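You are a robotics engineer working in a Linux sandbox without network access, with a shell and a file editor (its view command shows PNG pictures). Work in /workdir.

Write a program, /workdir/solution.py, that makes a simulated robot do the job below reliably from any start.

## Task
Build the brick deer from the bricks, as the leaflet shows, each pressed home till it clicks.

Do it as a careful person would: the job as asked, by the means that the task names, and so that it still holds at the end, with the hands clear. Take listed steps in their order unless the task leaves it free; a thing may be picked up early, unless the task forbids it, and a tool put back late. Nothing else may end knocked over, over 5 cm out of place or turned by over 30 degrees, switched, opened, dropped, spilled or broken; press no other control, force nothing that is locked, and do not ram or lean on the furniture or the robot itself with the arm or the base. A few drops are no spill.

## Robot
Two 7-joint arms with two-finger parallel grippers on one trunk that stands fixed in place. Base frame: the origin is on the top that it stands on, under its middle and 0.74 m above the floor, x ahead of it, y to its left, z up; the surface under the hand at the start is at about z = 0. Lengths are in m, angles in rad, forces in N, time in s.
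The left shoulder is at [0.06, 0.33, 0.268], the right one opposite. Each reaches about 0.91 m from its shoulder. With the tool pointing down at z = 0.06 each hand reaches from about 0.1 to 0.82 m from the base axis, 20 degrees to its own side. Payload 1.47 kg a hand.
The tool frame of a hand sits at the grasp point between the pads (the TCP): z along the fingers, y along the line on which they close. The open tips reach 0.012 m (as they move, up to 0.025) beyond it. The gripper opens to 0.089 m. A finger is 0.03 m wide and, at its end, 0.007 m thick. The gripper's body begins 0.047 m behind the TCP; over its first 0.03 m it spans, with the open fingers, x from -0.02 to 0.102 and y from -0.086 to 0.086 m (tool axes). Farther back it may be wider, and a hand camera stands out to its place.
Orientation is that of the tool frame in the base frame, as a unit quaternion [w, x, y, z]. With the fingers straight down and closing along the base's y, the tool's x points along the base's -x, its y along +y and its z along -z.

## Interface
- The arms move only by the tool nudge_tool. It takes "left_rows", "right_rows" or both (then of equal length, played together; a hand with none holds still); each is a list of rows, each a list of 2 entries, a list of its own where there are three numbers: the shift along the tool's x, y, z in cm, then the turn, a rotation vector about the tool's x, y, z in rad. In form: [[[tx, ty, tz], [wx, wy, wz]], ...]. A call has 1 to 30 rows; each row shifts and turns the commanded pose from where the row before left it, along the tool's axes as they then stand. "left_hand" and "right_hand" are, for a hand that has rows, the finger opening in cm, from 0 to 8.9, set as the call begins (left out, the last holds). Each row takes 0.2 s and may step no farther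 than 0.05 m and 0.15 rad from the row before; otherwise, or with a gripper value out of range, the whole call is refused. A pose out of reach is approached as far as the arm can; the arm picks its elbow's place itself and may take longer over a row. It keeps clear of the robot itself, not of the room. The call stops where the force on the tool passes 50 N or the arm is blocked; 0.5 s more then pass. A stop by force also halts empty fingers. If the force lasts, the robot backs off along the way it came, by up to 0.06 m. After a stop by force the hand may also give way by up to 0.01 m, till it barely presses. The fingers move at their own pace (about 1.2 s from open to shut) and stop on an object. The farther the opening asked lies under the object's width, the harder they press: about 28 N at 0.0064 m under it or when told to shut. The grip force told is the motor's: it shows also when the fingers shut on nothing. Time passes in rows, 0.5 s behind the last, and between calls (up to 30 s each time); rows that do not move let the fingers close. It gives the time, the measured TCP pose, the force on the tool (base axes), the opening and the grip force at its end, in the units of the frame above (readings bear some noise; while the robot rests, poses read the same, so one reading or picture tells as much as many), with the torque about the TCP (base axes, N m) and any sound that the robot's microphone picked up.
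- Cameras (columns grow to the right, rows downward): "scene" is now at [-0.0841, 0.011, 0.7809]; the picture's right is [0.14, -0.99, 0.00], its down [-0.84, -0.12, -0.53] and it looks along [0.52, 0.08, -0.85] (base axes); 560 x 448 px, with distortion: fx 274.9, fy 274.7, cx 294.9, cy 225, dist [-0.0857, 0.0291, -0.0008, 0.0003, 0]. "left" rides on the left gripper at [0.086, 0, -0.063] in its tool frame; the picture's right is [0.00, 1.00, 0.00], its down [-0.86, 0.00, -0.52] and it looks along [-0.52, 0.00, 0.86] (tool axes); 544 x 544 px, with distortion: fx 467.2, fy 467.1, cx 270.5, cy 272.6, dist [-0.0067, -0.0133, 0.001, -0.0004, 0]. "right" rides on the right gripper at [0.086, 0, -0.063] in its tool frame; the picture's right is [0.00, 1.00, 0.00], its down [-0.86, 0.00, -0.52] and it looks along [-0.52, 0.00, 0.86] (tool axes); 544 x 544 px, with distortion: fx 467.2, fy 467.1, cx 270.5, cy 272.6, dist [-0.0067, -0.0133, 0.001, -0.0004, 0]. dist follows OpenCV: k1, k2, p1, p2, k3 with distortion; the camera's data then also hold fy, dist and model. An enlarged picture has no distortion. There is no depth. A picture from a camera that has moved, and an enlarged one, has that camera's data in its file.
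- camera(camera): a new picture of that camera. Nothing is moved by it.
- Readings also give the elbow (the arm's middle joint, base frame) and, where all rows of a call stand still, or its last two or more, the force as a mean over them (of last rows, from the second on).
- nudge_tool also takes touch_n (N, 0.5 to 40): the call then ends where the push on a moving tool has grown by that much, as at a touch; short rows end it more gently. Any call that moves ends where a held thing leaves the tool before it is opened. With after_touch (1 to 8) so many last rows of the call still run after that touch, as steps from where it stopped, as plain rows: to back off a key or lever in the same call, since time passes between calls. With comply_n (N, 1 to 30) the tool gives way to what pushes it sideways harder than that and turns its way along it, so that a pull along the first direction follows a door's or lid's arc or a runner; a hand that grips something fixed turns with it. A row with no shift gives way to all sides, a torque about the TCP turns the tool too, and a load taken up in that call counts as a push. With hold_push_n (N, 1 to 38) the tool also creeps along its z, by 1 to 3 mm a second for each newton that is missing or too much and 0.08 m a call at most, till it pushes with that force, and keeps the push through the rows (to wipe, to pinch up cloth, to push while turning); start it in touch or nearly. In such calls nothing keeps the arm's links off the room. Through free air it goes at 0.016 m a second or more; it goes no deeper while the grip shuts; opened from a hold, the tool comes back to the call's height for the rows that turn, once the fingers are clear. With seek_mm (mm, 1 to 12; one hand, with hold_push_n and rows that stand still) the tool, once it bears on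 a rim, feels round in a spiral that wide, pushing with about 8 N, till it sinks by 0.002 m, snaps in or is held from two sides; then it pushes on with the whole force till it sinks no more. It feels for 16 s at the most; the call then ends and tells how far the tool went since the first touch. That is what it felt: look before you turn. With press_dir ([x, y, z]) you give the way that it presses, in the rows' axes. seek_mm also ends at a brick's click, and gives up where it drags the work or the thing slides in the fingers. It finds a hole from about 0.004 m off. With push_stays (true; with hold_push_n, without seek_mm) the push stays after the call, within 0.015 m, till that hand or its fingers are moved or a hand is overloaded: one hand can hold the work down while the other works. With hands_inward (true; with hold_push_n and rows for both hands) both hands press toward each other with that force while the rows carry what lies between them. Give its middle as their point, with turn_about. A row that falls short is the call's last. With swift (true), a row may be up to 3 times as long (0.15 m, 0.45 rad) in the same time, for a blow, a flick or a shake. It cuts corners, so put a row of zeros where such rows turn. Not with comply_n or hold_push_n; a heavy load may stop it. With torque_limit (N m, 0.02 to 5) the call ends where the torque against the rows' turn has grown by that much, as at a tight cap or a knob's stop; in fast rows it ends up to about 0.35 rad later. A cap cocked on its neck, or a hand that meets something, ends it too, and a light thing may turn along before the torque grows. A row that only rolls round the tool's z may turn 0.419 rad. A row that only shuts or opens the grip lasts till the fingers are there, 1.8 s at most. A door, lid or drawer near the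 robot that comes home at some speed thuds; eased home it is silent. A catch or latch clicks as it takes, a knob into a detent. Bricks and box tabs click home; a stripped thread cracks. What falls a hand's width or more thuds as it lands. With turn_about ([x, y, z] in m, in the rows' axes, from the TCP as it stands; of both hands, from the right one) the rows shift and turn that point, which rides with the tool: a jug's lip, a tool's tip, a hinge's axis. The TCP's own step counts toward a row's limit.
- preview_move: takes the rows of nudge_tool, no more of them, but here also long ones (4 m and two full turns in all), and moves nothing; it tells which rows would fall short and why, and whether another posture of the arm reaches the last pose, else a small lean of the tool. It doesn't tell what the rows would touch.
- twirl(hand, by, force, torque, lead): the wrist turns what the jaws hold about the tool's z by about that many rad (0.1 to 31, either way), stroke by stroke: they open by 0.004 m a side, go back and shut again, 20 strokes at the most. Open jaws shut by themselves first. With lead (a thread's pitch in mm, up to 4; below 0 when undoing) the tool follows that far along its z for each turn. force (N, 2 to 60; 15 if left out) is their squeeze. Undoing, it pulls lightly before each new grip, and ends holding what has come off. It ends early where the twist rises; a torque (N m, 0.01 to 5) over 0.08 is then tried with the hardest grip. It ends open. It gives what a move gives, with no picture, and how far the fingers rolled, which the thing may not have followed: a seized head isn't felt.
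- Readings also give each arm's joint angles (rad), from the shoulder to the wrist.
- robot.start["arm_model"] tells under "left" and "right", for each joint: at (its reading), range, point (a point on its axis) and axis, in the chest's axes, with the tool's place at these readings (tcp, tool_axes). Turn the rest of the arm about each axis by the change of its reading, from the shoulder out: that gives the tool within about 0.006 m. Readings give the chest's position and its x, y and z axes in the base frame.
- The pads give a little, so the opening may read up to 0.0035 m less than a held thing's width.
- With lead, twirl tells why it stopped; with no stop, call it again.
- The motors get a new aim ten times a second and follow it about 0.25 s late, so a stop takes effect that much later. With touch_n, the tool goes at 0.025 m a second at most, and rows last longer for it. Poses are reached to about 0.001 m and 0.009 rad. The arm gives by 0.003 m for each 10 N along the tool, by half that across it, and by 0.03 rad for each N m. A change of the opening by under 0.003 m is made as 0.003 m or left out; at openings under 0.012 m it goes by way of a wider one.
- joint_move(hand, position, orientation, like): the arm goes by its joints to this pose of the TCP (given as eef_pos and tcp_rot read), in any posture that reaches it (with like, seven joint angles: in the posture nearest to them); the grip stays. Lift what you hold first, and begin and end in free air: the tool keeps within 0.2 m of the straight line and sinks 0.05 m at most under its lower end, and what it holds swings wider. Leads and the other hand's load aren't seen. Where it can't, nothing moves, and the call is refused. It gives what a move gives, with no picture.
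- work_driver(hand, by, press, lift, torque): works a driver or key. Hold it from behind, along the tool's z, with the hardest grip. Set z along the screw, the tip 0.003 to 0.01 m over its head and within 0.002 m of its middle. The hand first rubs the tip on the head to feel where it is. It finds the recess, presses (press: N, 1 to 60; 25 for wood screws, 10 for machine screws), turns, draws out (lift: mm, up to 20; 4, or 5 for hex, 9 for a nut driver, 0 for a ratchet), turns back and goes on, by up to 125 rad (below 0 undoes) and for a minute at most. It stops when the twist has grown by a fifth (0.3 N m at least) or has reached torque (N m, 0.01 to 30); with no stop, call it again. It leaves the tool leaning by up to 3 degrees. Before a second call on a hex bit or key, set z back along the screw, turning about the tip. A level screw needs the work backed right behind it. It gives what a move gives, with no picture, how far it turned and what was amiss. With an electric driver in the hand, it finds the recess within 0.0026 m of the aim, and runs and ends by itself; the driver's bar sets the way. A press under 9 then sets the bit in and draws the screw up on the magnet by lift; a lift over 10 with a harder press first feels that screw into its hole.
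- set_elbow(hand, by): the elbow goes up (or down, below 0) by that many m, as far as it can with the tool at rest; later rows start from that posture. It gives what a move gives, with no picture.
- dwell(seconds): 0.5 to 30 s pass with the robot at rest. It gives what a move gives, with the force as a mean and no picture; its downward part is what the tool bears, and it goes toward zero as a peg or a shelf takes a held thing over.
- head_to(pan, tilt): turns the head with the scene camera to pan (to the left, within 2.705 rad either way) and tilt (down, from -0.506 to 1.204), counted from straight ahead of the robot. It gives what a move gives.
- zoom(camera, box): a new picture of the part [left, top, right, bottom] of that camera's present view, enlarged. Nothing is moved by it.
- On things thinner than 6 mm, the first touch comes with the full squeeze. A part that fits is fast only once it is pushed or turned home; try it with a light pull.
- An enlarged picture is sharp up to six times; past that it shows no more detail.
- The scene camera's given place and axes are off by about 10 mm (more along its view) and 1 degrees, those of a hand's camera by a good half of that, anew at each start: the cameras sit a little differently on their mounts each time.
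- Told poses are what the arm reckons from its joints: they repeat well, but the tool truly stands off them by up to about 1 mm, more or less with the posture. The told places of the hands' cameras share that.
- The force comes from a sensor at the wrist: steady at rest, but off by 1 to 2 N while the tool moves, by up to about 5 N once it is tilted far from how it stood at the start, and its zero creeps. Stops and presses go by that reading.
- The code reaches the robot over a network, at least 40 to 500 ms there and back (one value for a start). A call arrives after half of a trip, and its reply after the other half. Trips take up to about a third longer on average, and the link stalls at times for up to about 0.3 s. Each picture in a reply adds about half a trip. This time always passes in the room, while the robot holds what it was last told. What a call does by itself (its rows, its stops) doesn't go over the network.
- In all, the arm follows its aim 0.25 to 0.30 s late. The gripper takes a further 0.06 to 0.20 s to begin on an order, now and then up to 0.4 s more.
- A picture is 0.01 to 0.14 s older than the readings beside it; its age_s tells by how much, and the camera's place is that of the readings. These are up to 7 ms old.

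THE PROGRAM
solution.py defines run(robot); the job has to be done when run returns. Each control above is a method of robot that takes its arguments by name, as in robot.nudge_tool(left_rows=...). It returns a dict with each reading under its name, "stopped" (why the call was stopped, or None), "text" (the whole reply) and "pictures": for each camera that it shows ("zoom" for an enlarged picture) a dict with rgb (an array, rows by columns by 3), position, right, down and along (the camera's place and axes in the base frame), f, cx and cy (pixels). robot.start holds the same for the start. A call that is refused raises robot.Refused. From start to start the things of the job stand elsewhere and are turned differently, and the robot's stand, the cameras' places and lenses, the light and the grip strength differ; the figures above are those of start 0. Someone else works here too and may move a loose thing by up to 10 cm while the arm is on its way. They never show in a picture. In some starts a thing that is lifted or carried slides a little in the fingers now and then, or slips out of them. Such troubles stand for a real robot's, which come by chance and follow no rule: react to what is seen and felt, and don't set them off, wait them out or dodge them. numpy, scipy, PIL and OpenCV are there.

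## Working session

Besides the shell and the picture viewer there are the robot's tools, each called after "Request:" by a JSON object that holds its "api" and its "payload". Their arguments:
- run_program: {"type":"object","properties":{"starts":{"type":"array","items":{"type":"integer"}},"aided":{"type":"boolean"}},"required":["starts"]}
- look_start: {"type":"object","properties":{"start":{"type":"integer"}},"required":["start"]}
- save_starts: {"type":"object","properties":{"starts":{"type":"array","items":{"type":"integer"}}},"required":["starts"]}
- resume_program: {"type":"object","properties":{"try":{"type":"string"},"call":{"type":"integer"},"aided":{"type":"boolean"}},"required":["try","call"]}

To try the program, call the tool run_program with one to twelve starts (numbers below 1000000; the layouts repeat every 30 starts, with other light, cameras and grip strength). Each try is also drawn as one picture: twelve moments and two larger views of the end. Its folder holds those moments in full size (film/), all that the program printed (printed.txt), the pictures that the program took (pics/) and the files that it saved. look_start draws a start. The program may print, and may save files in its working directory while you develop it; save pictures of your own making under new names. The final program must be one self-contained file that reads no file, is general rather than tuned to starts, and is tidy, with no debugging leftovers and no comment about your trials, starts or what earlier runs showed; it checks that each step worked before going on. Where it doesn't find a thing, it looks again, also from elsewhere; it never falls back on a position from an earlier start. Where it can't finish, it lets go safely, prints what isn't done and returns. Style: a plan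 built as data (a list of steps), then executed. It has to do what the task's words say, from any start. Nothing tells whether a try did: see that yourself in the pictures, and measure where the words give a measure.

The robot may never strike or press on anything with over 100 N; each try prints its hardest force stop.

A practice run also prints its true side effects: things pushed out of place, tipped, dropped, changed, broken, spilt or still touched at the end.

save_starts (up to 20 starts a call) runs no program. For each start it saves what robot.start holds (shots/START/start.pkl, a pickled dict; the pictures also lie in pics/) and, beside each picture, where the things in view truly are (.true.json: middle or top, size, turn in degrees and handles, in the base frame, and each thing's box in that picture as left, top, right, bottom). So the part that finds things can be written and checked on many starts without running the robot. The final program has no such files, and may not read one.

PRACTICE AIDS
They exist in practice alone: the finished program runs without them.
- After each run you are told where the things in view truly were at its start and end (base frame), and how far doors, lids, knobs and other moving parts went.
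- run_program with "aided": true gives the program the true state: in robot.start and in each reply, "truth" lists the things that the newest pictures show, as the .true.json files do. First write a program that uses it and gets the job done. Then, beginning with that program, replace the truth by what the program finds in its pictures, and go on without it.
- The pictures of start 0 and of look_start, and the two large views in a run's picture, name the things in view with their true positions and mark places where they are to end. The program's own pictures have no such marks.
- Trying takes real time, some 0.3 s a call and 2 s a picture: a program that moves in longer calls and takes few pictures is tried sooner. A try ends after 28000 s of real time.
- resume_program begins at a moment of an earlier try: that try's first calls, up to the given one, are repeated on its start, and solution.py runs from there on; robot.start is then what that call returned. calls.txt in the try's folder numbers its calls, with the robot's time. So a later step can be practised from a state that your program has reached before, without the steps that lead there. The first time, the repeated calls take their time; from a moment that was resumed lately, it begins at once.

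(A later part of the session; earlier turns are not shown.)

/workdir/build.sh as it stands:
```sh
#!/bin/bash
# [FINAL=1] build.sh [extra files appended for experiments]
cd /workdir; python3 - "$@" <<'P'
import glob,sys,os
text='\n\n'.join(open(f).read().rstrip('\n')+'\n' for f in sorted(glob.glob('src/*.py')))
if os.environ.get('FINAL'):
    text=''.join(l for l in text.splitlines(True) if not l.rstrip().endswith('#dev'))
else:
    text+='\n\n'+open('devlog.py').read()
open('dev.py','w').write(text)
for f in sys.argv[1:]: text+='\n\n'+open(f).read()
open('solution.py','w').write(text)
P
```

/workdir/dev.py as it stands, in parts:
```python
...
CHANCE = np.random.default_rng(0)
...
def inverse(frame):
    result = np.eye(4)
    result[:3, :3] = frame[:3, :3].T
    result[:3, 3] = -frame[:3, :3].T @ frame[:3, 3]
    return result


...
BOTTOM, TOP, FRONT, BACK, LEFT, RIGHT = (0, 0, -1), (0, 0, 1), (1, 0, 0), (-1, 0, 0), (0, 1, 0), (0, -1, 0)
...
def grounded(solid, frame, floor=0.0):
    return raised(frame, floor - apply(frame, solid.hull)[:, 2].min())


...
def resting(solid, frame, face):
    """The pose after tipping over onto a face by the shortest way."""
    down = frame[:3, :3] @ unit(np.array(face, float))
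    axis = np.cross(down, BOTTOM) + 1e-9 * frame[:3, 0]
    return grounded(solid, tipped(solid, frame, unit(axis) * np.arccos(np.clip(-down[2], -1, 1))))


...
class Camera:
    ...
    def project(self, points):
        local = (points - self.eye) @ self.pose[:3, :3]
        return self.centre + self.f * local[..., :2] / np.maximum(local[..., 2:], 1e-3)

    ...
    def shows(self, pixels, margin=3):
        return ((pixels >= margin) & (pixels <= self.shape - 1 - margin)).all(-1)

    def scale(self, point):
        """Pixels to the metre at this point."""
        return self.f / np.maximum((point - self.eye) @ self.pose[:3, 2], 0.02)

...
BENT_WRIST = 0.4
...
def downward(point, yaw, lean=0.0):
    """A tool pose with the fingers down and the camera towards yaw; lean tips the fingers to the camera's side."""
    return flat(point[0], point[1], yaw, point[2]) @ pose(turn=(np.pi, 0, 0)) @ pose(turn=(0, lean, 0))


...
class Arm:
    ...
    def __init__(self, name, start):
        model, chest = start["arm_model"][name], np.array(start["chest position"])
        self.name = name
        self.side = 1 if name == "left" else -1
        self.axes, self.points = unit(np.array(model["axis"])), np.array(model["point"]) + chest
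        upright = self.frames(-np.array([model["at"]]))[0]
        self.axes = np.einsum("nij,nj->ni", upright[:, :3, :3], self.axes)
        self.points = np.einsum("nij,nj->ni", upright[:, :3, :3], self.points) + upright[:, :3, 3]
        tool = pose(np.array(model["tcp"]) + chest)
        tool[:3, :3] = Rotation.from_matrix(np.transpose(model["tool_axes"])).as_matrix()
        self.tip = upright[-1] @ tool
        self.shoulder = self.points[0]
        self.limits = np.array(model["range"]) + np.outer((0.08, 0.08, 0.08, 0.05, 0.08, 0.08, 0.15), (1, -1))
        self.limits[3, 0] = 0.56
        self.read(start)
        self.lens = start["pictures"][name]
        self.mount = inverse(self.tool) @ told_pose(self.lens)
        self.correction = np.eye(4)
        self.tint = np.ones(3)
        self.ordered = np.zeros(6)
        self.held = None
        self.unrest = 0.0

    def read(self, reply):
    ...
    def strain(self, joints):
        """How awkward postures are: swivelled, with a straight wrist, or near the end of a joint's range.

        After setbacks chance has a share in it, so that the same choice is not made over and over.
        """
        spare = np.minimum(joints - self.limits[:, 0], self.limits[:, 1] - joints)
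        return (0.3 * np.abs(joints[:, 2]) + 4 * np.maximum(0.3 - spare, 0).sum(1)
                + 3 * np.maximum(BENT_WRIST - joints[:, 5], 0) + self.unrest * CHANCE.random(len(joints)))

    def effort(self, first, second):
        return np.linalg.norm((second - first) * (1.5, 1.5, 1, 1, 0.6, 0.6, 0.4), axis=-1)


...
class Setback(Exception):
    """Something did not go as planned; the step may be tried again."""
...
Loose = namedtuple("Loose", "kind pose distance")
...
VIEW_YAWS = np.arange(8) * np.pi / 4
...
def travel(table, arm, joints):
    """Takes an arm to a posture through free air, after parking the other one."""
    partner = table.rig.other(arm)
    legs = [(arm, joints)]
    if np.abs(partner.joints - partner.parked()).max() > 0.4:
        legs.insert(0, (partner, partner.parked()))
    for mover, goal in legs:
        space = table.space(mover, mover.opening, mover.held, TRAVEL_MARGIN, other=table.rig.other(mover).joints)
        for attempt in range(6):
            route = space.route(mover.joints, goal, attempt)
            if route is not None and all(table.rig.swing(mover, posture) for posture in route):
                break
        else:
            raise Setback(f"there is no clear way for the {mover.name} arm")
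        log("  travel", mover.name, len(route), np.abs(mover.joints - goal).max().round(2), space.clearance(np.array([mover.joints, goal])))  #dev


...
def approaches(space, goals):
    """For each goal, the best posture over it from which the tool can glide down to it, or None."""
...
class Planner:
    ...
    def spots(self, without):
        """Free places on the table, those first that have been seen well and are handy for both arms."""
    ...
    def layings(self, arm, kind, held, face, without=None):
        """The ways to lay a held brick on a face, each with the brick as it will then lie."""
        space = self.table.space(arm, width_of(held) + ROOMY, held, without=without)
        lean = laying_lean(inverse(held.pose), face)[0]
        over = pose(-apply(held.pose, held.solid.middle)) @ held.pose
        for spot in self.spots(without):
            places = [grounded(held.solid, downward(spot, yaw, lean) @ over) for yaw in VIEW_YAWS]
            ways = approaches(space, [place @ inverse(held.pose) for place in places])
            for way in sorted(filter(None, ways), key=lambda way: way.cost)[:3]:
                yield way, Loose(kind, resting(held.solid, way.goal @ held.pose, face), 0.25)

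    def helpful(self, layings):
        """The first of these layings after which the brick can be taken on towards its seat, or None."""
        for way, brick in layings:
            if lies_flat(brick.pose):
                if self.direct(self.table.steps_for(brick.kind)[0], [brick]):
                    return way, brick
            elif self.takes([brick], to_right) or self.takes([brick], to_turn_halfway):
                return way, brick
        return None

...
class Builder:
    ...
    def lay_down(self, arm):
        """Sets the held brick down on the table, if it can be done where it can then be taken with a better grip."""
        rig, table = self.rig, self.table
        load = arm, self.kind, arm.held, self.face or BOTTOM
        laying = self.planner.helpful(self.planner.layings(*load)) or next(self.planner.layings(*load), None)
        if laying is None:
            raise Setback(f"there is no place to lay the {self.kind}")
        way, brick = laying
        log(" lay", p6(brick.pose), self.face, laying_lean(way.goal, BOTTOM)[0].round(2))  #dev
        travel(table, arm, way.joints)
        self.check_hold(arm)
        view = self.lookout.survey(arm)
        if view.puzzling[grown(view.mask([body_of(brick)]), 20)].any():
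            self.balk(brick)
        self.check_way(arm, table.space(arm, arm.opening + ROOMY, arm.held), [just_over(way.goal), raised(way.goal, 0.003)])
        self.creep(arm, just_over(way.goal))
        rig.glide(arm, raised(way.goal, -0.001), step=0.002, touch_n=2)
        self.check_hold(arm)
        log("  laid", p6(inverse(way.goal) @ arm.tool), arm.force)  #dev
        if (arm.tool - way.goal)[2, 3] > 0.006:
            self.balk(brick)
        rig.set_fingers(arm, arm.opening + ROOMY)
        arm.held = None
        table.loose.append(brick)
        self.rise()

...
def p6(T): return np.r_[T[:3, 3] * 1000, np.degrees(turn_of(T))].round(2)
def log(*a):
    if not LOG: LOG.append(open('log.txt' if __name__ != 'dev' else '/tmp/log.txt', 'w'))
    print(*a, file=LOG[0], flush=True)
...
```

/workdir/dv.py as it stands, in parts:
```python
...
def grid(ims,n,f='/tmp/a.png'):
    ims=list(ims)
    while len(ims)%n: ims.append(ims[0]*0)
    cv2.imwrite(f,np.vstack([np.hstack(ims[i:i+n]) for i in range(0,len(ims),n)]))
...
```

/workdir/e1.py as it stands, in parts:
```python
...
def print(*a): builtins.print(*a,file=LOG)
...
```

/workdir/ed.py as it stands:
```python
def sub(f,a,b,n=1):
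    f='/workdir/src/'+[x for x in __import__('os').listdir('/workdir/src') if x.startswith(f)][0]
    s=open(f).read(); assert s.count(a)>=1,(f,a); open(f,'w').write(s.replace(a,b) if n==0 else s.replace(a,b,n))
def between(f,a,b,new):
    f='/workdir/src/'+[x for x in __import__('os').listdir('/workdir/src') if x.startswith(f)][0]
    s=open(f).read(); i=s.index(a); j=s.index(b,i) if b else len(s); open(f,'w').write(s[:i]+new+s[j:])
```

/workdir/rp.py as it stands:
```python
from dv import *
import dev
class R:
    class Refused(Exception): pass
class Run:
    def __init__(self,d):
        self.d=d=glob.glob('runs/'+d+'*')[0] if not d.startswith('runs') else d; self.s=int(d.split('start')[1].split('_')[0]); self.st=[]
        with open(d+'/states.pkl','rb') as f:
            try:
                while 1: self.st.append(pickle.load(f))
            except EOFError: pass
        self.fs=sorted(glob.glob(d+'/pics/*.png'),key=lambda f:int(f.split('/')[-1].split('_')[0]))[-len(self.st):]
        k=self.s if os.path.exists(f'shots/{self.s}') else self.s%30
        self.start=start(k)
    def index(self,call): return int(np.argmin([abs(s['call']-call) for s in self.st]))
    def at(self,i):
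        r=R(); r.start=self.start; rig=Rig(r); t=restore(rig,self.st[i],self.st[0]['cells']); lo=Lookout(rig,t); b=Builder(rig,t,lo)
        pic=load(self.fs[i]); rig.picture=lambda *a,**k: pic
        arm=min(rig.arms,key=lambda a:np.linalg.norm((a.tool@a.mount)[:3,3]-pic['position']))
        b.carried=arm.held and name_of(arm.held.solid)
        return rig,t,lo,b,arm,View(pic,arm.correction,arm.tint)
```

Request:
{"api": "run_program", "payload": {"starts": [0,29,22,3,4,5,6,7]}}

```text
start 0: the program ran to its end; ended at 2846 s after 1473 calls; force stops 0; side effects: none; picture: runs/027_start0/film.png
truly, at the start (base frame, m): green base plate middle [0.468, 0.031, 0.005], turned 8.0 degrees; black two-by-two brick middle [0.276, 0.102, 0.012], turned -90.0 degrees; black two-by-two brick middle [0.648, 0.003, 0.012], turned 15.0 degrees; brown two-by-two brick middle [0.197, 0.099, 0.012], turned -179.0 degrees; brown two-by-two brick middle [0.838, -0.197, 0.012], turned 128.0 degrees; brown two-by-six brick middle [0.212, -0.011, 0.012], turned 40.0 degrees; white two-by-two sloped brick middle [0.635, 0.242, 0.012], turned -117.0 degrees; white two-by-two brick middle [0.675, -0.059, 0.012], turned -5.0 degrees; brown two-by-two brick middle [0.614, -0.115, 0.012], turned -20.0 degrees; brown two-by-three brick middle [0.757, -0.084, 0.012], turned -57.0 degrees; brown two-by-four building plate middle [0.5, -0.116, 0.005], turned -19.0 degrees; beige one-by-two brick middle [0.735, -0.012, 0.012], turned -51.0 degrees; beige one-by-two brick middle [0.455, 0.172, 0.012], turned 44.0 degrees; beige one-by-four building plate middle [0.403, -0.161, 0.005], turned 116.0 degrees; beige one-by-four building plate middle [0.743, 0.126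, 0.005], turned -24.0 degrees; leaflet middle [0.434, -0.35, 0.133], turned 178.0 degrees
truly, at the end (base frame, m): green base plate middle [0.455, 0.031, 0.005], turned 7.0 degrees; black two-by-two brick middle [0.424, 0.027, 0.018], turned -173.0 degrees; black two-by-two brick middle [0.487, 0.035, 0.018], turned -83.0 degrees; brown two-by-two brick middle [0.424, 0.027, 0.037], turned -173.0 degrees; brown two-by-two brick middle [0.487, 0.035, 0.037], turned 97.0 degrees; brown two-by-six brick middle [0.455, 0.031, 0.057], turned -173.0 degrees; white two-by-two sloped brick middle [0.424, 0.027, 0.076], turned 7.0 degrees; white two-by-two brick middle [0.487, 0.035, 0.076], turned -173.0 degrees; brown two-by-two brick middle [0.487, 0.035, 0.095], turned 7.0 degrees; brown two-by-three brick middle [0.495, 0.036, 0.114], turned 7.0 degrees; brown two-by-four building plate middle [0.487, 0.035, 0.127], turned -82.0 degrees; beige one-by-two brick middle [0.49, 0.012, 0.14], turned -173.0 degrees; beige one-by-four building plate middle [0.49, 0.012, 0.153], turned -173.0 degrees; beige one-by-four building plate middle [0.484, 0.059, 0.153], turned -173.0 degrees
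hind hoof: test drop
hind hoof: the black 2x2 is not where it was
hind hoof: the black 2x2 is not where it was
hind hoof: the black 2x2 is not where it was
hind hoof: the black 2x2 is not where it was
front hoof: there is no place to look from
front hoof: test drop
hind leg: test drop
front leg: test drop
body: test drop
tail: test drop
chest: test drop
neck: there is no clear way for the right arm
neck: the brown 2x2 is not where it was
neck: the brown 2x2 is not where it was
neck: the brown 2x2 is not where it was
neck: the brown 2x2 is not where it was
neck: test drop
head: test drop
brow: test drop
right antler's stem: test drop
left antler's stem: test drop
right antler's top: test drop
left antler's top: test drop
The deer is built.

start 29: the program ran to its end; ended at 1764 s after 1014 calls; force stops 0; side effects: none; picture: runs/027_start29/film.png
truly, at the start (base frame, m): green base plate middle [0.535, -0.137, 0.005], turned 86.0 degrees; black two-by-two brick middle [0.204, -0.055, 0.012], turned 20.0 degrees; black two-by-two brick middle [0.534, 0.025, 0.012], turned -13.0 degrees; brown two-by-two brick middle [0.355, -0.137, 0.012], turned -9.0 degrees; brown two-by-two brick middle [0.652, 0.193, 0.012], turned 72.0 degrees; brown two-by-six brick middle [0.392, 0.017, 0.012], turned -10.0 degrees; white two-by-two sloped brick middle [0.675, 0.04, 0.012], turned 74.0 degrees; white two-by-two brick middle [0.731, -0.075, 0.012], turned 117.0 degrees; brown two-by-two brick middle [0.823, 0.092, 0.012], turned 56.0 degrees; brown two-by-three brick middle [0.535, 0.122, 0.012], turned 98.0 degrees; brown two-by-four building plate middle [0.423, -0.14, 0.005], turned 129.0 degrees; beige one-by-two brick middle [0.685,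 -0.189, 0.012], turned -103.0 degrees; beige one-by-two brick middle [0.655, -0.044, 0.012], turned 94.0 degrees; beige one-by-four building plate middle [0.659, -0.132, 0.005], turned -18.0 degrees; beige one-by-four building plate middle [0.866, -0.093, 0.005], turned 119.0 degrees; leaflet middle [0.585, -0.359, 0.133], turned 179.0 degrees
truly, at the end (base frame, m): 
hind hoof: test drop
front hoof: test drop
hind leg: test drop
front leg: test drop
body: test drop
body: the brown 2x6 is not where it was
body: the brown 2x6 is not where it was
tail: test drop
chest: test drop
chest: the brick is not in the right hand
neck: test drop
head: test drop
head: no brown 2x3 is to be found
head: no brown 2x3 is to be found
head: no brown 2x3 is to be found
head: no brown 2x3 is to be found
head: no hand can reach a brown 2x3
head: no hand can reach a brown 2x3
head: no hand can reach a brown 2x3
head: no hand can reach a brown 2x3
head: no hand can reach a brown 2x3
head: no hand can reach a brown 2x3
head: no hand can reach a brown 2x3
head: no hand can reach a brown 2x3
head: no hand can reach a brown 2x3
head: no hand can reach a brown 2x3
head: no hand can reach a brown 2x3
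Not done: head, brow, right antler's stem, left antler's stem, right antler's top, left antler's top, firming the tail, firming the left antler's top

start 22: the program ran to its end; ended at 1139 s after 736 calls; force stops 0; side effects: buck is still touched; picture: runs/027_start22/film.png
truly, at the start (base frame, m): green base plate middle [0.355, 0.142, 0.005], turned 141.0 degrees; black two-by-two brick middle [0.365, 0.303, 0.012], turned -22.0 degrees; black two-by-two brick middle [0.483, 0.63, 0.012], turned 156.0 degrees; brown two-by-two brick middle [0.193, -0.138, 0.012], turned 61.0 degrees; brown two-by-two brick middle [0.381, 0.441, 0.012], turned 2.0 degrees; brown two-by-six brick middle [0.048, 0.122, 0.012], turned -41.0 degrees; white two-by-two sloped brick middle [0.677, 0.266, 0.012], turned 21.0 degrees; white two-by-two brick middle [0.65, 0.338, 0.012], turned 69.0 degrees; brown two-by-two brick middle [0.505, 0.205, 0.012], turned -141.0 degrees; brown two-by-three brick middle [0.481, 0.487, 0.012], turned 6.0 degrees; brown two-by-four building plate middle [0.193, 0.2, 0.005], turned 116.0 degrees; beige one-by-two brick middle [0.585, 0.518, 0.012], turned -41.0 degrees; beige one-by-two brick middle [0.25, 0.359, 0.012], turned 15.0 degrees; beige one-by-four building plate middle [0.195, 0.004, 0.005], turned -82.0 degrees; beige one-by-four building plate middle [0.442, 0.384, 0.005], turned 80.0 degrees; leaflet middle [0.517, -0.033, 0.133], turned -136.0 degrees
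truly, at the end (base frame, m): green base plate middle [0.351, 0.142, 0.005], turned 141.0 degrees; black two-by-two brick middle [0.327, 0.162, 0.018], turned -39.0 degrees; black two-by-two brick middle [0.376, 0.122, 0.018], turned 51.0 degrees; brown two-by-two brick middle [0.327, 0.162, 0.037], turned 141.0 degrees; brown two-by-two brick middle [0.24, 0.208, 0.016], turned 139.0 degrees; brown two-by-six brick middle [0.351, 0.142, 0.057], turned 141.0 degrees; white two-by-two sloped brick middle [0.137, 0.285, 0.634], turned 154.0 degrees; white two-by-two brick middle [0.65, 0.338, 0.012], turned 69.0 degrees; brown two-by-two brick middle [0.376, 0.122, 0.037], turned -39.0 degrees; brown two-by-three brick middle [0.481, 0.487, 0.012], turned 6.0 degrees; brown two-by-four building plate middle [0.193, 0.2, 0.005], turned 116.0 degrees; beige one-by-two brick middle [0.585, 0.518, 0.012], turned -41.0 degrees; beige one-by-four building plate middle [0.195, 0.004, 0.005], turned -82.0 degrees; beige one-by-four building plate middle [0.442, 0.384, 0.005], turned 80.0 degrees
hind hoof: test drop
front hoof: test drop
front hoof: there is no clear way for the right arm
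front hoof: there is no clear way for the right arm
front hoof: there is no clear way for the right arm
front hoof: there is no clear way for the right arm
front hoof: there is no clear way for the right arm
front hoof: there is no clear way for the right arm
hind leg: test drop
front leg: test drop
body: test drop
tail: test drop
tail: there is no clear way for the left arm
tail: there is no clear way for the left arm
tail: there is no clear way for the left arm
tail: there is no clear way for the left arm
tail: there is no clear way for the left arm
tail: there is no clear way for the left arm
tail: there is no clear way for the left arm
tail: there is no clear way for the left arm
tail: there is no clear way for the left arm
tail: there is no clear way for the left arm
tail: there is no clear way for the left arm
tail: there is no clear way for the left arm
tail: there is no clear way for the left arm
tail: there is no clear way for the left arm
tail: there is no clear way for the left arm
taking the hands away: there is no clear way for the left arm
taking the hands away: there is no clear way for the left arm
taking the hands away: there is no clear way for the left arm
taking the hands away: there is no clear way for the left arm
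Not done: tail, chest, neck, head, brow, right antler's stem, left antler's stem, right antler's top, left antler's top, firming the tail, firming the left antler's top, taking the hands away

start 3: the program ran to its end; ended at 2388 s after 1362 calls; force stops 0; side effects: none; picture: runs/027_start3/film.png
truly, at the start (base frame, m): green base plate middle [0.522, 0.064, 0.005], turned 95.0 degrees; black two-by-two brick middle [0.306, -0.108, 0.012], turned 91.0 degrees; black two-by-two brick middle [0.707, -0.019, 0.012], turned -150.0 degrees; brown two-by-two brick middle [0.353, 0.263, 0.012], turned -179.0 degrees; brown two-by-two brick middle [0.669, -0.088, 0.012], turned 144.0 degrees; brown two-by-six brick middle [0.12, 0.097, 0.012], turned 101.0 degrees; white two-by-two sloped brick middle [0.502, -0.127, 0.012], turned 57.0 degrees; white two-by-two brick middle [0.395, -0.178, 0.012], turned -128.0 degrees; brown two-by-two brick middle [0.694, 0.198, 0.012], turned 92.0 degrees; brown two-by-three brick middle [0.733, -0.178, 0.012], turned -4.0 degrees; brown two-by-four building plate middle [0.322, 0.071, 0.005], turned 48.0 degrees; beige one-by-two brick middle [0.808, -0.136, 0.012], turned -142.0 degrees; beige one-by-two brick middle [0.425, 0.039, 0.012], turned 155.0 degrees; beige one-by-four building plate middle [0.609, 0.154, 0.005], turned 95.0 degrees; beige one-by-four building plate middle [0.593, -0.109, 0.005], turned -62.0 degrees; leaflet middle [0.545, -0.338, 0.133], turned -179.0 degrees
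truly, at the end (base frame, m): green base plate middle [0.509, 0.06, 0.005], turned 97.0 degrees; black two-by-two brick middle [0.513, 0.029, 0.018], turned -83.0 degrees; black two-by-two brick middle [0.505, 0.092, 0.018], turned 7.0 degrees; brown two-by-two brick middle [0.505, 0.092, 0.037], turned 7.0 degrees; brown two-by-two brick middle [0.513, 0.029, 0.037], turned 97.0 degrees; brown two-by-six brick middle [0.509, 0.06, 0.057], turned 97.0 degrees; white two-by-two sloped brick middle [0.513, 0.029, 0.076], turned 97.0 degrees; white two-by-two brick middle [0.505, 0.092, 0.076], turned 97.0 degrees; brown two-by-two brick middle [0.505, 0.092, 0.095], turned -83.0 degrees; brown two-by-three brick middle [0.504, 0.1, 0.114], turned -83.0 degrees; brown two-by-four building plate middle [0.504, 0.092, 0.127], turned -173.0 degrees; beige one-by-two brick middle [0.528, 0.095, 0.14], turned 97.0 degrees; beige one-by-two brick middle [0.481, 0.089, 0.14], turned -83.0 degrees; beige one-by-four building plate middle [0.528, 0.095, 0.153], turned -83.0 degrees; beige one-by-four building plate middle [0.481, 0.089, 0.153], turned 97.0 degrees
hind hoof: test drop
hind hoof: the black 2x2 is not where it was
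front hoof: test drop
hind leg: test drop
front leg: test drop
body: test drop
body: the right hand was stopped on its way down
body: no brown 2x6 is to be found
body: something lies where the brown 2x6 was to be laid
body: something lies where the brown 2x6 was to be laid
tail: the right arm was stopped: stopped (right hand): the held thing left the tool; the commanded pose is now the measured one
chest: test drop
neck: test drop
head: test drop
brow: test drop
brow: the brown 2x4 plate is not where it was
brow: the brown 2x4 plate is not where it was
right antler's stem: test drop
left antler's stem: test drop
right antler's top: test drop
right antler's top: the left arm was stopped: stopped (left hand): the held thing left the tool; the commanded pose is now the measured one
left antler's top: there is no clear way for the right arm
left antler's top: there is no clear way for the right arm
left antler's top: there is no clear way for the right arm
left antler's top: there is no clear way for the right arm
left antler's top: test drop
The deer is built.

start 4: the program ran to its end; ended at 986 s after 584 calls; force stops 0; side effects: buck is still touched; picture: runs/027_start4/film.png
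truly, at the start (base frame, m): green base plate middle [0.55, -0.066, 0.005], turned 83.0 degrees; black two-by-two brick middle [0.335, -0.007, 0.012], turned 7.0 degrees; black two-by-two brick middle [0.745, -0.203, 0.012], turned 52.0 degrees; brown two-by-two brick middle [0.32, -0.188, 0.012], turned 83.0 degrees; brown two-by-two brick middle [0.661, -0.18, 0.012], turned -133.0 degrees; brown two-by-six brick middle [0.152, -0.075, 0.012], turned -31.0 degrees; white two-by-two sloped brick middle [0.771, -0.078, 0.012], turned -33.0 degrees; white two-by-two brick middle [0.712, 0.215, 0.012], turned -167.0 degrees; brown two-by-two brick middle [0.737, 0.0, 0.012], turned 24.0 degrees; brown two-by-three brick middle [0.687, 0.118, 0.012], turned 67.0 degrees; brown two-by-four building plate middle [0.443, 0.164, 0.005], turned -2.0 degrees; beige one-by-two brick middle [0.764, 0.055, 0.012], turned -19.0 degrees; beige one-by-two brick middle [0.485, 0.063, 0.012], turned 7.0 degrees; beige one-by-four building plate middle [0.225, 0.191, 0.005], turned -84.0 degrees; beige one-by-four building plate middle [0.406, 0.113, 0.005], turned 175.0 degrees; leaflet middle [0.463, -0.34, 0.133], turned -174.0 degrees
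truly, at the end (base frame, m): green base plate middle [0.278, 0.204, 0.518], turned -111.0 degrees; black two-by-two brick middle [0.266, 0.174, 0.53], turned -111.0 degrees; black two-by-two brick middle [0.289, 0.234, 0.532], turned -21.0 degrees; brown two-by-two brick middle [0.288, 0.234, 0.552], turned -21.0 degrees; brown two-by-two brick middle [0.265, 0.174, 0.549], turned 69.0 degrees; brown two-by-six brick middle [0.275, 0.204, 0.57], turned -111.0 degrees; white two-by-two sloped brick middle [0.771, -0.078, 0.012], turned -33.0 degrees; white two-by-two brick middle [0.712, 0.215, 0.012], turned -167.0 degrees; brown two-by-two brick middle [0.737, 0.0, 0.012], turned 24.0 degrees; brown two-by-three brick middle [0.687, 0.118, 0.012], turned 67.0 degrees; brown two-by-four building plate middle [0.443, 0.164, 0.005], turned -2.0 degrees; beige one-by-two brick middle [0.764, 0.055, 0.012], turned -19.0 degrees; beige one-by-two brick middle [0.485, 0.063, 0.012], turned 7.0 degrees; beige one-by-four building plate middle [0.225, 0.191, 0.005], turned -84.0 degrees; beige one-by-four building plate middle [0.406, 0.113, 0.005], turned 175.0 degrees
front hoof: the black 2x2 is not where it was
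body: the work is not where it was
body: the base plate could not be found again
body: the base plate could not be found again
body: the base plate could not be found again
body: the base plate could not be found again
body: the base plate could not be found again
body: the base plate is not to be seen
body: the base plate is not to be seen
body: the base plate could not be found again
body: the base plate could not be found again
body: the base plate could not be found again
body: the base plate could not be found again
body: the base plate could not be found again
body: the base plate could not be found again
body: the base plate could not be found again
body: the base plate could not be found again
taking the hands away: the base plate is not where it was
taking the hands away: the base plate could not be found again
taking the hands away: the base plate could not be found again
taking the hands away: the base plate could not be found again
Not done: body, tail, chest, neck, head, brow, right antler's stem, left antler's stem, right antler's top, left antler's top, firming the tail, firming the left antler's top, taking the hands away

start 5: the program ran to its end; ended at 1267 s after 714 calls; force stops 0; side effects: none; picture: runs/027_start5/film.png
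truly, at the start (base frame, m): green base plate middle [0.477, -0.175, 0.005], turned 59.0 degrees; black two-by-two brick middle [0.398, -0.037, 0.012], turned -20.0 degrees; black two-by-two brick middle [0.364, 0.04, 0.012], turned 156.0 degrees; brown two-by-two brick middle [0.42, 0.09, 0.012], turned -169.0 degrees; brown two-by-two brick middle [0.247, 0.048, 0.012], turned 79.0 degrees; brown two-by-six brick middle [0.783, -0.003, 0.012], turned -15.0 degrees; white two-by-two sloped brick middle [0.615, -0.003, 0.012], turned -36.0 degrees; white two-by-two brick middle [0.161, 0.165, 0.012], turned 127.0 degrees; brown two-by-two brick middle [0.404, 0.169, 0.012], turned -75.0 degrees; brown two-by-three brick middle [0.292, -0.082, 0.012], turned -135.0 degrees; brown two-by-four building plate middle [0.245, 0.132, 0.005], turned -126.0 degrees; beige one-by-two brick middle [0.105, -0.038, 0.012], turned -118.0 degrees; beige one-by-two brick middle [0.607, -0.18, 0.012], turned 17.0 degrees; beige one-by-four building plate middle [0.623, -0.11, 0.005], turned 147.0 degrees; beige one-by-four building plate middle [0.18, -0.1, 0.005], turned 66.0 degrees; leaflet middle [0.418, 0.337, 0.133], turned -1.0 degrees
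truly, at the end (base frame, m): green base plate middle [0.467, -0.175, 0.005], turned 60.0 degrees; black two-by-two brick middle [0.451, -0.203, 0.018], turned -120.0 degrees; black two-by-two brick middle [0.483, -0.147, 0.018], turned -120.0 degrees; brown two-by-two brick middle [0.451, -0.203, 0.037], turned 150.0 degrees; brown two-by-two brick middle [0.483, -0.147, 0.037], turned 150.0 degrees; brown two-by-six brick middle [0.467, -0.175, 0.057], turned -120.0 degrees; white two-by-two sloped brick middle [0.451, -0.203, 0.076], turned 60.0 degrees; white two-by-two brick middle [0.483, -0.147, 0.076], turned -120.0 degrees; brown two-by-two brick middle [0.483, -0.147, 0.095], turned -120.0 degrees; brown two-by-three brick middle [0.486, -0.14, 0.114], turned 60.0 degrees; brown two-by-four building plate middle [0.482, -0.147, 0.127], turned 150.0 degrees; beige one-by-two brick middle [0.461, -0.135, 0.14], turned 60.0 degrees; beige one-by-two brick middle [0.503, -0.159, 0.14], turned -120.0 degrees; beige one-by-four building plate middle [0.461, -0.134, 0.153], turned -120.0 degrees; beige one-by-four building plate middle [0.503, -0.159, 0.153], turned -120.0 degrees
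hind leg: the right arm was stopped: stopped (right hand): the held thing left the tool; the commanded pose is now the measured one
body: the right arm was stopped: stopped (right hand): the held thing left the tool; the commanded pose is now the measured one
left antler's stem: the beige 1x2 is not where it was
left antler's stem: the left arm was stopped: stopped (left hand): the held thing left the tool; the commanded pose is now the measured one
right antler's top: the beige 1x4 plate is not where it was
The deer is built.

start 6: the program ran to its end; ended at 1073 s after 712 calls; force stops 0; side effects: none; picture: runs/027_start6/film.png
truly, at the start (base frame, m): green base plate middle [0.449, 0.006, 0.005], turned -2.0 degrees; black two-by-two brick middle [0.452, 0.1, 0.012], turned -164.0 degrees; black two-by-two brick middle [0.202, -0.24, 0.012], turned 140.0 degrees; brown two-by-two brick middle [0.605, -0.063, 0.012], turned -86.0 degrees; brown two-by-two brick middle [0.106, 0.191, 0.012], turned -21.0 degrees; brown two-by-six brick middle [0.691, -0.02, 0.012], turned 126.0 degrees; white two-by-two sloped brick middle [0.02, -0.116, 0.012], turned -102.0 degrees; white two-by-two brick middle [0.309, 0.048, 0.012], turned -19.0 degrees; brown two-by-two brick middle [0.158, -0.091, 0.012], turned 99.0 degrees; brown two-by-three brick middle [0.296, 0.132, 0.012], turned 35.0 degrees; brown two-by-four building plate middle [0.793, -0.018, 0.005], turned -45.0 degrees; beige one-by-two brick middle [0.343, -0.174, 0.012], turned 47.0 degrees; beige one-by-two brick middle [0.593, -0.248, 0.012], turned 50.0 degrees; beige one-by-four building plate middle [0.521, -0.188, 0.005], turned -142.0 degrees; beige one-by-four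 building plate middle [0.466, -0.106, 0.005], turned -73.0 degrees; leaflet middle [0.421, 0.302, 0.133], turned -3.0 degrees
truly, at the end (base frame, m): green base plate middle [0.436, 0.004, 0.005], turned -4.0 degrees; black two-by-two brick middle [0.468, 0.002, 0.018], turned 86.0 degrees; black two-by-two brick middle [0.404, 0.006, 0.018], turned -94.0 degrees; brown two-by-two brick middle [0.468, 0.002, 0.037], turned -94.0 degrees; brown two-by-two brick middle [0.404, 0.006, 0.095], turned 86.0 degrees; brown two-by-six brick middle [0.436, 0.004, 0.057], turned -4.0 degrees; white two-by-two sloped brick middle [0.468, 0.002, 0.076], turned 176.0 degrees; white two-by-two brick middle [0.404, 0.006, 0.076], turned 86.0 degrees; brown two-by-two brick middle [0.404, 0.006, 0.037], turned 176.0 degrees; brown two-by-three brick middle [0.396, 0.006, 0.114], turned -4.0 degrees; brown two-by-four building plate middle [0.404, 0.006, 0.127], turned -94.0 degrees; beige one-by-two brick middle [0.402, -0.018, 0.14], turned 176.0 degrees; beige one-by-two brick middle [0.405, 0.03, 0.14], turned 176.0 degrees; beige one-by-four building plate middle [0.402, -0.018, 0.152], turned -4.0 degrees; beige one-by-four building plate middle [0.405, 0.03, 0.153], turned 176.0 degrees
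The deer is built.

start 7: the program ran to its end; ended at 1105 s after 687 calls; force stops 0; side effects: none; picture: runs/027_start7/film.png
truly, at the start (base frame, m): green base plate middle [0.471, -0.024, 0.005], turned -14.0 degrees; black two-by-two brick middle [0.481, 0.128, 0.012], turned 50.0 degrees; black two-by-two brick middle [0.004, 0.174, 0.012], turned 94.0 degrees; brown two-by-two brick middle [0.551, 0.08, 0.012], turned -90.0 degrees; brown two-by-two brick middle [0.122, -0.225, 0.012], turned -144.0 degrees; brown two-by-six brick middle [0.642, 0.134, 0.012], turned 94.0 degrees; white two-by-two sloped brick middle [0.288, 0.079, 0.012], turned 114.0 degrees; white two-by-two brick middle [0.286, -0.056, 0.012], turned 31.0 degrees; brown two-by-two brick middle [0.153, 0.092, 0.012], turned 120.0 degrees; brown two-by-three brick middle [0.152, 0.215, 0.012], turned 50.0 degrees; brown two-by-four building plate middle [0.611, -0.017, 0.005], turned -141.0 degrees; beige one-by-two brick middle [0.174, -0.18, 0.012], turned 177.0 degrees; beige one-by-two brick middle [0.521, -0.168, 0.012], turned 125.0 degrees; beige one-by-four building plate middle [0.457, -0.202, 0.005], turned 7.0 degrees; beige one-by-four building plate middle [0.273, 0.011, 0.005], turned 29.0 degrees; leaflet middle [0.451, 0.329, 0.133], turned -4.0 degrees
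truly, at the end (base frame, m): green base plate middle [0.454, -0.019, 0.005], turned -15.0 degrees; black two-by-two brick middle [0.485, -0.027, 0.018], turned 75.0 degrees; black two-by-two brick middle [0.424, -0.011, 0.018], turned 75.0 degrees; brown two-by-two brick middle [0.485, -0.027, 0.037], turned -105.0 degrees; brown two-by-two brick middle [0.423, -0.011, 0.095], turned 165.0 degrees; brown two-by-six brick middle [0.454, -0.019, 0.057], turned 165.0 degrees; white two-by-two sloped brick middle [0.485, -0.027, 0.076], turned 165.0 degrees; white two-by-two brick middle [0.423, -0.011, 0.076], turned 75.0 degrees; brown two-by-two brick middle [0.424, -0.011, 0.037], turned 165.0 degrees; brown two-by-three brick middle [0.416, -0.009, 0.114], turned -15.0 degrees; brown two-by-four building plate middle [0.423, -0.011, 0.127], turned 75.0 degrees; beige one-by-two brick middle [0.417, -0.034, 0.14], turned -15.0 degrees; beige one-by-two brick middle [0.43, 0.012, 0.14], turned -15.0 degrees; beige one-by-four building plate middle [0.429, 0.012, 0.153], turned 164.0 degrees; beige one-by-four building plate middle [0.417, -0.034, 0.153], turned -15.0 degrees
The deer is built.
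```

```bash
cd /workdir; sed -n "/STEP body/,\$p" runs/027_start4/log.txt | grep -v "travel\|  at " | sed 's/  */ /g' | cut -c1-110 | head -34; for s in 5 6 7 0 3; do sed -n "/STEP body/,/STEP tail/p" runs/027_start$s/log.txt | grep "  seat" | awk '{printf "%s ",$NF}'; echo; done; for s in 8 10 13 17; do sed -n "/STEP body/,/STEP tail/p" runs/026_start$s/log.txt | grep "  seat" | awk '{printf "%s ",$NF}'; echo; done
```

```text
STEP body call 209
 take brown 2x6 left [151.68 -75.47 0.04 0. 0.01 148.74] (0, 0, -1) to None lean -0.0 0.032 0.0
 survey left 1 0 known 10 green 0.0
 moved by [-1.97 0.17 -0.01] from survey [-0.81 0.1 0.05]
 gripped 0.0316 [ 0.09 0.56 -0.47 -0.1 0.5 0.01] [ 0.4 -0.1 0.2]
 held [-0.53 0.45 0.07 0.05 -0.17 0.18] 0.84
 survey left 0 0 known 9 green 0.0
 seat [-1.21 -0.11 0.42 -0.18] 0.84
 held [-0.11 -0.04 0.36 0.02 -0.2 -0.02] 0.81
 seat [-0.3 0.07 -0.07 -0.01] 0.96
 touch 3.53 [-0.65 3.05] [-0.2 0.5 2.4]
 held [ 0.04 0.06 -0.1 0.06 -0.23 -0.03] 0.81
 seat [-0.04 -0.25 0.07 0.06] 0.95
 settle -0.55 [ 0.33 0.03 -1. ]
 touch 4.15 [-0.52 0.16] [-0.5 0.8 2.7]
 press [-0.5 0.8 2.7] [0. 0. 0. 0. 0. 0.] 5
 press [ 0.6 -0.3 3.8] [-0.05 -0.29 0.9 -0.16 0.01 -0. ] 23
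 press [-0.4 -0.6 7.1] [-0.04 -0.19 1. -0.09 -0.08 -0. ] 23
 press [ 1.8 -1.2 8.4] [ 0.12 -0.51 1.11 -0.25 -0.07 -0. ] 23
 press [ 1.3 -1.4 10.8] [ 0.05 -0.3 1.2 0. 0. 0. ] 23
 press [ 1.2 -0.6 13.7] [ 0.03 -0.4 1.2 -0.09 -0.08 -0. ] 23
 press [ 2.6 -1.9 15.1] [ 0.11 -0.61 1.31 -0.32 0.02 0.16] 23
 press [ 0.9 -0.8 18.4] [ 0.66 -0.18 1.51 0.16 -0.01 0.16] 23
 press [ 1.8 -2.2 20.1] [ 0.63 -0.37 1.81 -0.09 -0.08 0.16] 23
 press [ 3.5 -2.7 18.1] [ 0.24 -0.81 4.21 0.18 0.31 -0. ] 23
 HEARD 251 nudge_tool None ['heard: click']
 press [ 1.1 -1.4 20.7] [ 0.24 -0.81 4.21 0.11 0.4 -0. ] 0
 ease [-0.2 0.2 0.8] -0.25 True
 held [-0.08 -0.03 -0.21 -0.01 -0.76 0.03] 0.78
 seat [-0.31 -0.92 0. 0. ] 0.0
SETBACK the work is not where it was
STEP body call 253
SETBACK the base plate could not be found again
STEP body call 283
0.82 0.74 0.78 0.69 0.72 
0.8 0.61 0.69 0.6 0.77 
0.93 0.77 0.73 0.82 0.86 
0.86 0.78 0.77 0.8 0.81 
0.72 0.84 0.78 0.78 0.7 
0.8 0.73 0.69 0.75 0.67 0.66 
0.83 0.84 0.81 0.76 0.81 
0.81 0.71 0.69 0.67 0.77 
0.65 0.62 0.58 0.61 0.68 
```

```bash
cd /workdir; sed -i '/log("  BIAS"/d' src/80_builder.py; ./build.sh; sed -n "/STEP tail/,\$p" runs/027_start22/log.txt | sed 's/  */ /g' | cut -c1-190 | sed -n '8,40p' | grep -v survey; python3 - <<'P'
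from rp import *
r=Run('runs/027_start4'); ims=[]
for i,s in enumerate(r.st):
    if 220<=s['call']<=253 and 'zoom' in r.fs[i] or 222<=s['call']<=228:
        im=cv2.resize(cv2.imread(r.fs[i]),(300,300),interpolation=cv2.INTER_AREA); cv2.putText(im,f"{i} call {s['call']}",(3,12),0,.45,(0,255,255)); ims.append(im)
grid(ims[-5:],5)
P
```

```text
 HEARD 554 nudge_tool None ['heard: thud']
DROP white slope [0.2964 0.2304 0. ] 1.4 7 shot 91
SETBACK test drop
STEP tail call 555
 LOST at [296.2 231. 109.8 38.72 -94.2 32.86] 0.0
 travel left 1 0.0 [0.05 0.05]
 travel right 2 0.06 [0.0453 0.0451]
 travel right 1 0.02 [0.05 0.05]
 travel right 1 0.02 [0.05 0.05]
 travel left 1 0.02 [0.05 0.05]
 take white slope left [406.51 311.64 15.09 -58.13 129.38 21.08] (0.711, 0, 0.703) to (0, 0, -1) lean -0.55 0.032 2.73
 travel left 1 0.02 [0.0487 0.0497]
 gripped 0.0317 [-0.18 -0.17 -0.13 0.03 0.44 0.15] [-0.6 0. 0.1]
 lay [249.69 -43.25 0. 0. -0. -90.14] (0, 0, -1) 1.25
REFUSED [-0.707 0.709 0.805 1.922 0.686 1.906 1.292] [-1.2443 1.3533 1.6983 1.8557 1.0328 2.2532 2.1056] [0.3343 0.3688 0.5404]
SETBACK there is no clear way for the left arm
STEP tail call 580
 lay [249.69 -43.25 0. 0. -0. -90.14] (0, 0, -1) 1.25
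REFUSED [-1.077 0.771 1.51 2.721 1.283 0.686 2.098] [-1.1692 1.2194 1.3382 2.8029 1.9006 0.0953 2.7287] [0.2497 0.0405 0.0707]
REFUSED [-1.059 0.724 1.677 2.71 1.621 0.599 2.567] [-1.1692 1.2194 1.3382 2.8029 1.9006 0.0953 2.7287] [0.2497 0.0405 0.0707]
SETBACK there is no clear way for the left arm
STEP tail call 584
 lay [249.69 -43.25 0. 0. -0. -90.14] (0, 0, -1) 1.25
REFUSED [-1.059 0.724 1.677 2.71 1.621 0.599 2.567] [-1.1692 1.2194 1.3382 2.8029 1.9006 0.0953 2.7287] [0.2497 0.0405 0.0707]
REFUSED [-0.925 0.51 1.696 2.726 1.59 0.4 2.557] [-1.1692 1.2194 1.3382 2.8029 1.9006 0.0953 2.7287] [0.2497 0.0405 0.0707]
REFUSED [-1.347 0.913 1.852 2.796 1.546 0.267 2.794] [-1.1692 1.2194 1.3382 2.8029 1.9006 0.0953 2.7287] [0.2497 0.0405 0.0707]
REFUSED [-0.798 0.379 1.723 2.763 2.053 0.555 2.599] [-1.1692 1.2194 1.3382 2.8029 1.9006 0.0953 2.7287] [0.2497 0.0405 0.0707]
REFUSED [-0.932 0.401 1.798 2.669 2.061 0.508 2.435] [-1.1692 1.2194 1.3382 2.8029 1.9006 0.0953 2.7287] [0.2497 0.0405 0.0707]
```

View /tmp/a.png

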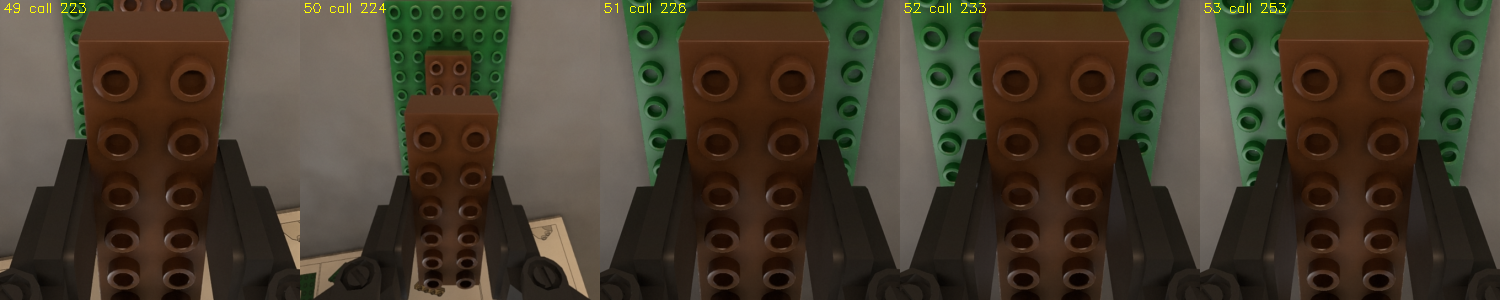

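```bash
cd /workdir; sed -i 's/^CLOSE_UP = .*/CLOSE_UP = (80, 120, 460, 500)/' src/80_builder.py; for s in 22 3 0; do echo "== $s"; grep -B4 "no clear way for the right\|no place to look" runs/027_start$s/log.txt | grep -v "^--\|survey\|STEP" | sed 's/  */ /g' | cut -c1-165 | uniq | head -16; done; grep -h -i "refus" runs/027_start22/calls.txt | head -3 | cut -c1-400; tail -3 runs/027_start22/calls.txt | cut -c1-300
```

```text
== 22
 gripped 0.0317 [ 0.15 -0.28 0.35 -0.06 -0.26 -0.24] [-0.2 0.5 -0.2]
 lay [291.97 -0.68 0. 0. 0. 90. ] (0, 0, -1) 1.17
SETBACK there is no clear way for the right arm
 lay [291.97 -0.68 0. 0. 0. 90. ] (0, 0, -1) 1.17
SETBACK there is no clear way for the right arm
 lay [291.97 -0.68 0. 0. 0. 90. ] (0, 0, -1) 1.17
SETBACK there is no clear way for the right arm
 lay [291.97 -0.68 0. 0. 0. 90. ] (0, 0, -1) 1.17
SETBACK there is no clear way for the right arm
 lay [291.97 -0.68 0. 0. 0. 90. ] (0, 0, -1) 1.17
SETBACK there is no clear way for the right arm
 lay [291.97 -0.68 0. 0. 0. 90. ] (0, 0, -1) 1.17
SETBACK there is no clear way for the right arm
== 3
REFUSED [ 1.309 0.911 -0.096 0.911 -0.391 2.318 2.054] [ 1.4087 1.0742 -0.0024 1.1585 -0.4351 2.09 2.7814] [0.2328 0.0625 0.0665]
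REFUSED [ 1.384 1.033 -0.089 1.049 -0.405 2.11 2.791] [ 1.4087 1.0742 -0.0024 1.1585 -0.4351 2.09 2.7814] [0.2328 0.0625 0.0665]
REFUSED [ 1.34 1.023 -0.185 1.154 -0.401 2.051 2.77 ] [ 1.4087 1.0742 -0.0024 1.1585 -0.4351 2.09 2.7814] [0.2328 0.0625 0.0665]
REFUSED [ 1.353 0.953 -0.195 1.168 -0.421 2.098 2.737] [ 1.4087 1.0742 -0.0024 1.1585 -0.4351 2.09 2.7814] [0.2328 0.0625 0.0665]
SETBACK there is no clear way for the right arm
REFUSED [ 1.241 0.986 0.009 0.942 -0.257 2.103 2.833] [ 1.4087 1.0742 -0.0024 1.1585 -0.4351 2.09 2.7814] [0.2328 0.0625 0.0665]
REFUSED [ 1.279 1.031 -0.096 0.941 -0.393 2.194 2.897] [ 1.4087 1.0742 -0.0024 1.1585 -0.4351 2.09 2.7814] [0.2328 0.0625 0.0665]
REFUSED [ 1.356 1.072 -0.197 0.99 -0.136 2.204 2.901] [ 1.4087 1.0742 -0.0024 1.1585 -0.4351 2.09 2.7814] [0.2328 0.0625 0.0665]
REFUSED [ 1.33 0.867 -0.101 0.874 -0.075 2.325 2.876] [ 1.4087 1.0742 -0.0024 1.1585 -0.4351 2.09 2.7814] [0.2328 0.0625 0.0665]
SETBACK there is no clear way for the right arm
REFUSED [ 1.264 0.946 0.038 0.913 -0.316 2.142 2.875] [ 1.4087 1.0742 -0.0024 1.1585 -0.4351 2.09 2.7814] [0.2328 0.0625 0.0665]
REFUSED [ 1.274 0.941 0.024 0.813 -0.326 2.241 2.834] [ 1.4087 1.0742 -0.0024 1.1585 -0.4351 2.09 2.7814] [0.2328 0.0625 0.0665]
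REFUSED [ 1.339 1.133 0.016 0.927 -0.335 2.304 2.836] [ 1.4087 1.0742 -0.0024 1.1585 -0.4351 2.09 2.7814] [0.2328 0.0625 0.0665]
REFUSED [ 1.346 1.065 0.007 0.934 -0.344 2.358 2.81 ] [ 1.4087 1.0742 -0.0024 1.1585 -0.4351 2.09 2.7814] [0.2328 0.0625 0.0665]
SETBACK there is no clear way for the right arm
REFUSED [ 1.389 1.087 -0.11 1.126 -0.417 2.054 2.716] [ 1.4087 1.0742 -0.0024 1.1585 -0.4351 2.09 2.7814] [0.2328 0.0625 0.0665]
== 0
 travel left 1 0.01 [0.0232 0.0224]
 travel left 2 0.02 [0.02 0.0203]
SETBACK there is no place to look from
 travel right 1 0.02 [0.0273 0.0275]
REFUSED [-0.428 0. 0.522 1.175 -0.148 2.428 1.831] [-1.4748 -0.8569 1.2354 1.3239 -0.2716 3.0267 0.9871] [ 0.1855 -0.1444 0.5227]
SETBACK there is no clear way for the right arm
644 1135.0 s joint_move
645 1136.3 s joint_move
646 1138.5 s joint_move
```

```bash
cd /workdir; python3 - <<'P'
from ed import *
sub('40','''        self.unrest = 0.0
''','''        self.unrest, self.shunned = 0.0, []
''')
between('40','        """How awkward postures are','    def effort','''        """How awkward postures are: swivelled, with a straight wrist, near a joint's end, or not got to before.

        After setbacks chance has a share in it, so that the same choice is not made over and over.
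        """
        spare = np.minimum(joints - self.limits[:, 0], self.limits[:, 1] - joints)
        return (0.3 * np.abs(joints[:, 2]) + 4 * np.maximum(0.3 - spare, 0).sum(1)
                + 3 * np.maximum(BENT_WRIST - joints[:, 5], 0) + self.unrest * CHANCE.random(len(joints))
                + sum(5 * np.exp(-self.effort(joints, posture) ** 2) for posture in self.shunned))

''')
sub('65','''        else:
            raise Setback(f"there is no clear way''','''        else:
            mover.shunned.append(goal)
            raise Setback(f"there is no clear way''')
between('70','        for spot in self.spots(without):','    def helpful','''        found = []
        for rank, spot in enumerate(self.spots(without)):
            places = [grounded(held.solid, downward(spot, yaw, lean) @ over) for yaw in VIEW_YAWS]
            ways = filter(None, approaches(space, [place @ inverse(held.pose) for place in places]))
            found += [way._replace(cost=way.cost + 0.15 * rank) for way in sorted(ways, key=lambda way: way.cost)[:3]]
        return [(way, Loose(kind, resting(held.solid, way.goal @ held.pose, face), 0.25))
                for way in sorted(found, key=lambda way: way.cost)]

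''')
sub('70','"""The ways to lay a held brick on a face, each with the brick as it will then lie."""','"""The ways to lay a held brick on a face, the best first, each with the brick as it will then lie."""')
between('80','        load = arm, self.kind','        log(" lay"','''        layings = self.planner.layings(arm, self.kind, arm.held, self.face or BOTTOM)
        if not layings:
            raise Setback(f"there is no place to lay the {self.kind}")
        way, brick = self.planner.helpful(layings) or layings[0]
''')
P
./build.sh; grep "DROP brown 2x3" runs/027_start29/log.txt; python3 - <<'P'
from rp import *
r=Run('runs/027_start29'); s=r.st[-1]
print([(k,p6(p),round(d,2)) for k,p,d in s['loose'] if k=='brown 2x3'], p6(s['table']['base']), p6(s['table']['leaflet']))
p=[q for k,q,d in s['loose'] if k=='brown 2x3'][0][:3,3]; ims=[]
for i in range(len(r.st)-1,100,-1):
    if 'zoom' in r.fs[i] or 'scene' in r.fs[i]: continue
    rig,t,lo,b,arm,v=r.at(i)
    if v.shows(v.project(p),40) and np.linalg.norm(v.eye-p)<0.4:
        uv=v.project(p); h=int(0.08*v.scale(p)); im=cv2.resize(cv2.getRectSubPix(v.rgb[...,::-1].copy(),(2*h,2*h),tuple(map(float,uv))),(230,230)); cv2.putText(im,f'{i} {np.linalg.norm(v.eye-p):.2f}',(3,12),0,.42,(0,255,255)); ims.append(im)
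    if len(ims)==12: break
grid(ims,6)
P
```

```text
DROP brown 2x3 [ 0.5637 -0.2346  0.    ] 1.2 7 shot 145
[] [ 529.96 -135.51    0.      0.      0.     84.63] [ 592.19 -360.64    0.     -0.     -0.    -90.83]Traceback (most recent call last):
  File "<stdin>", line 4, in <module>
IndexError: list index out of range
```

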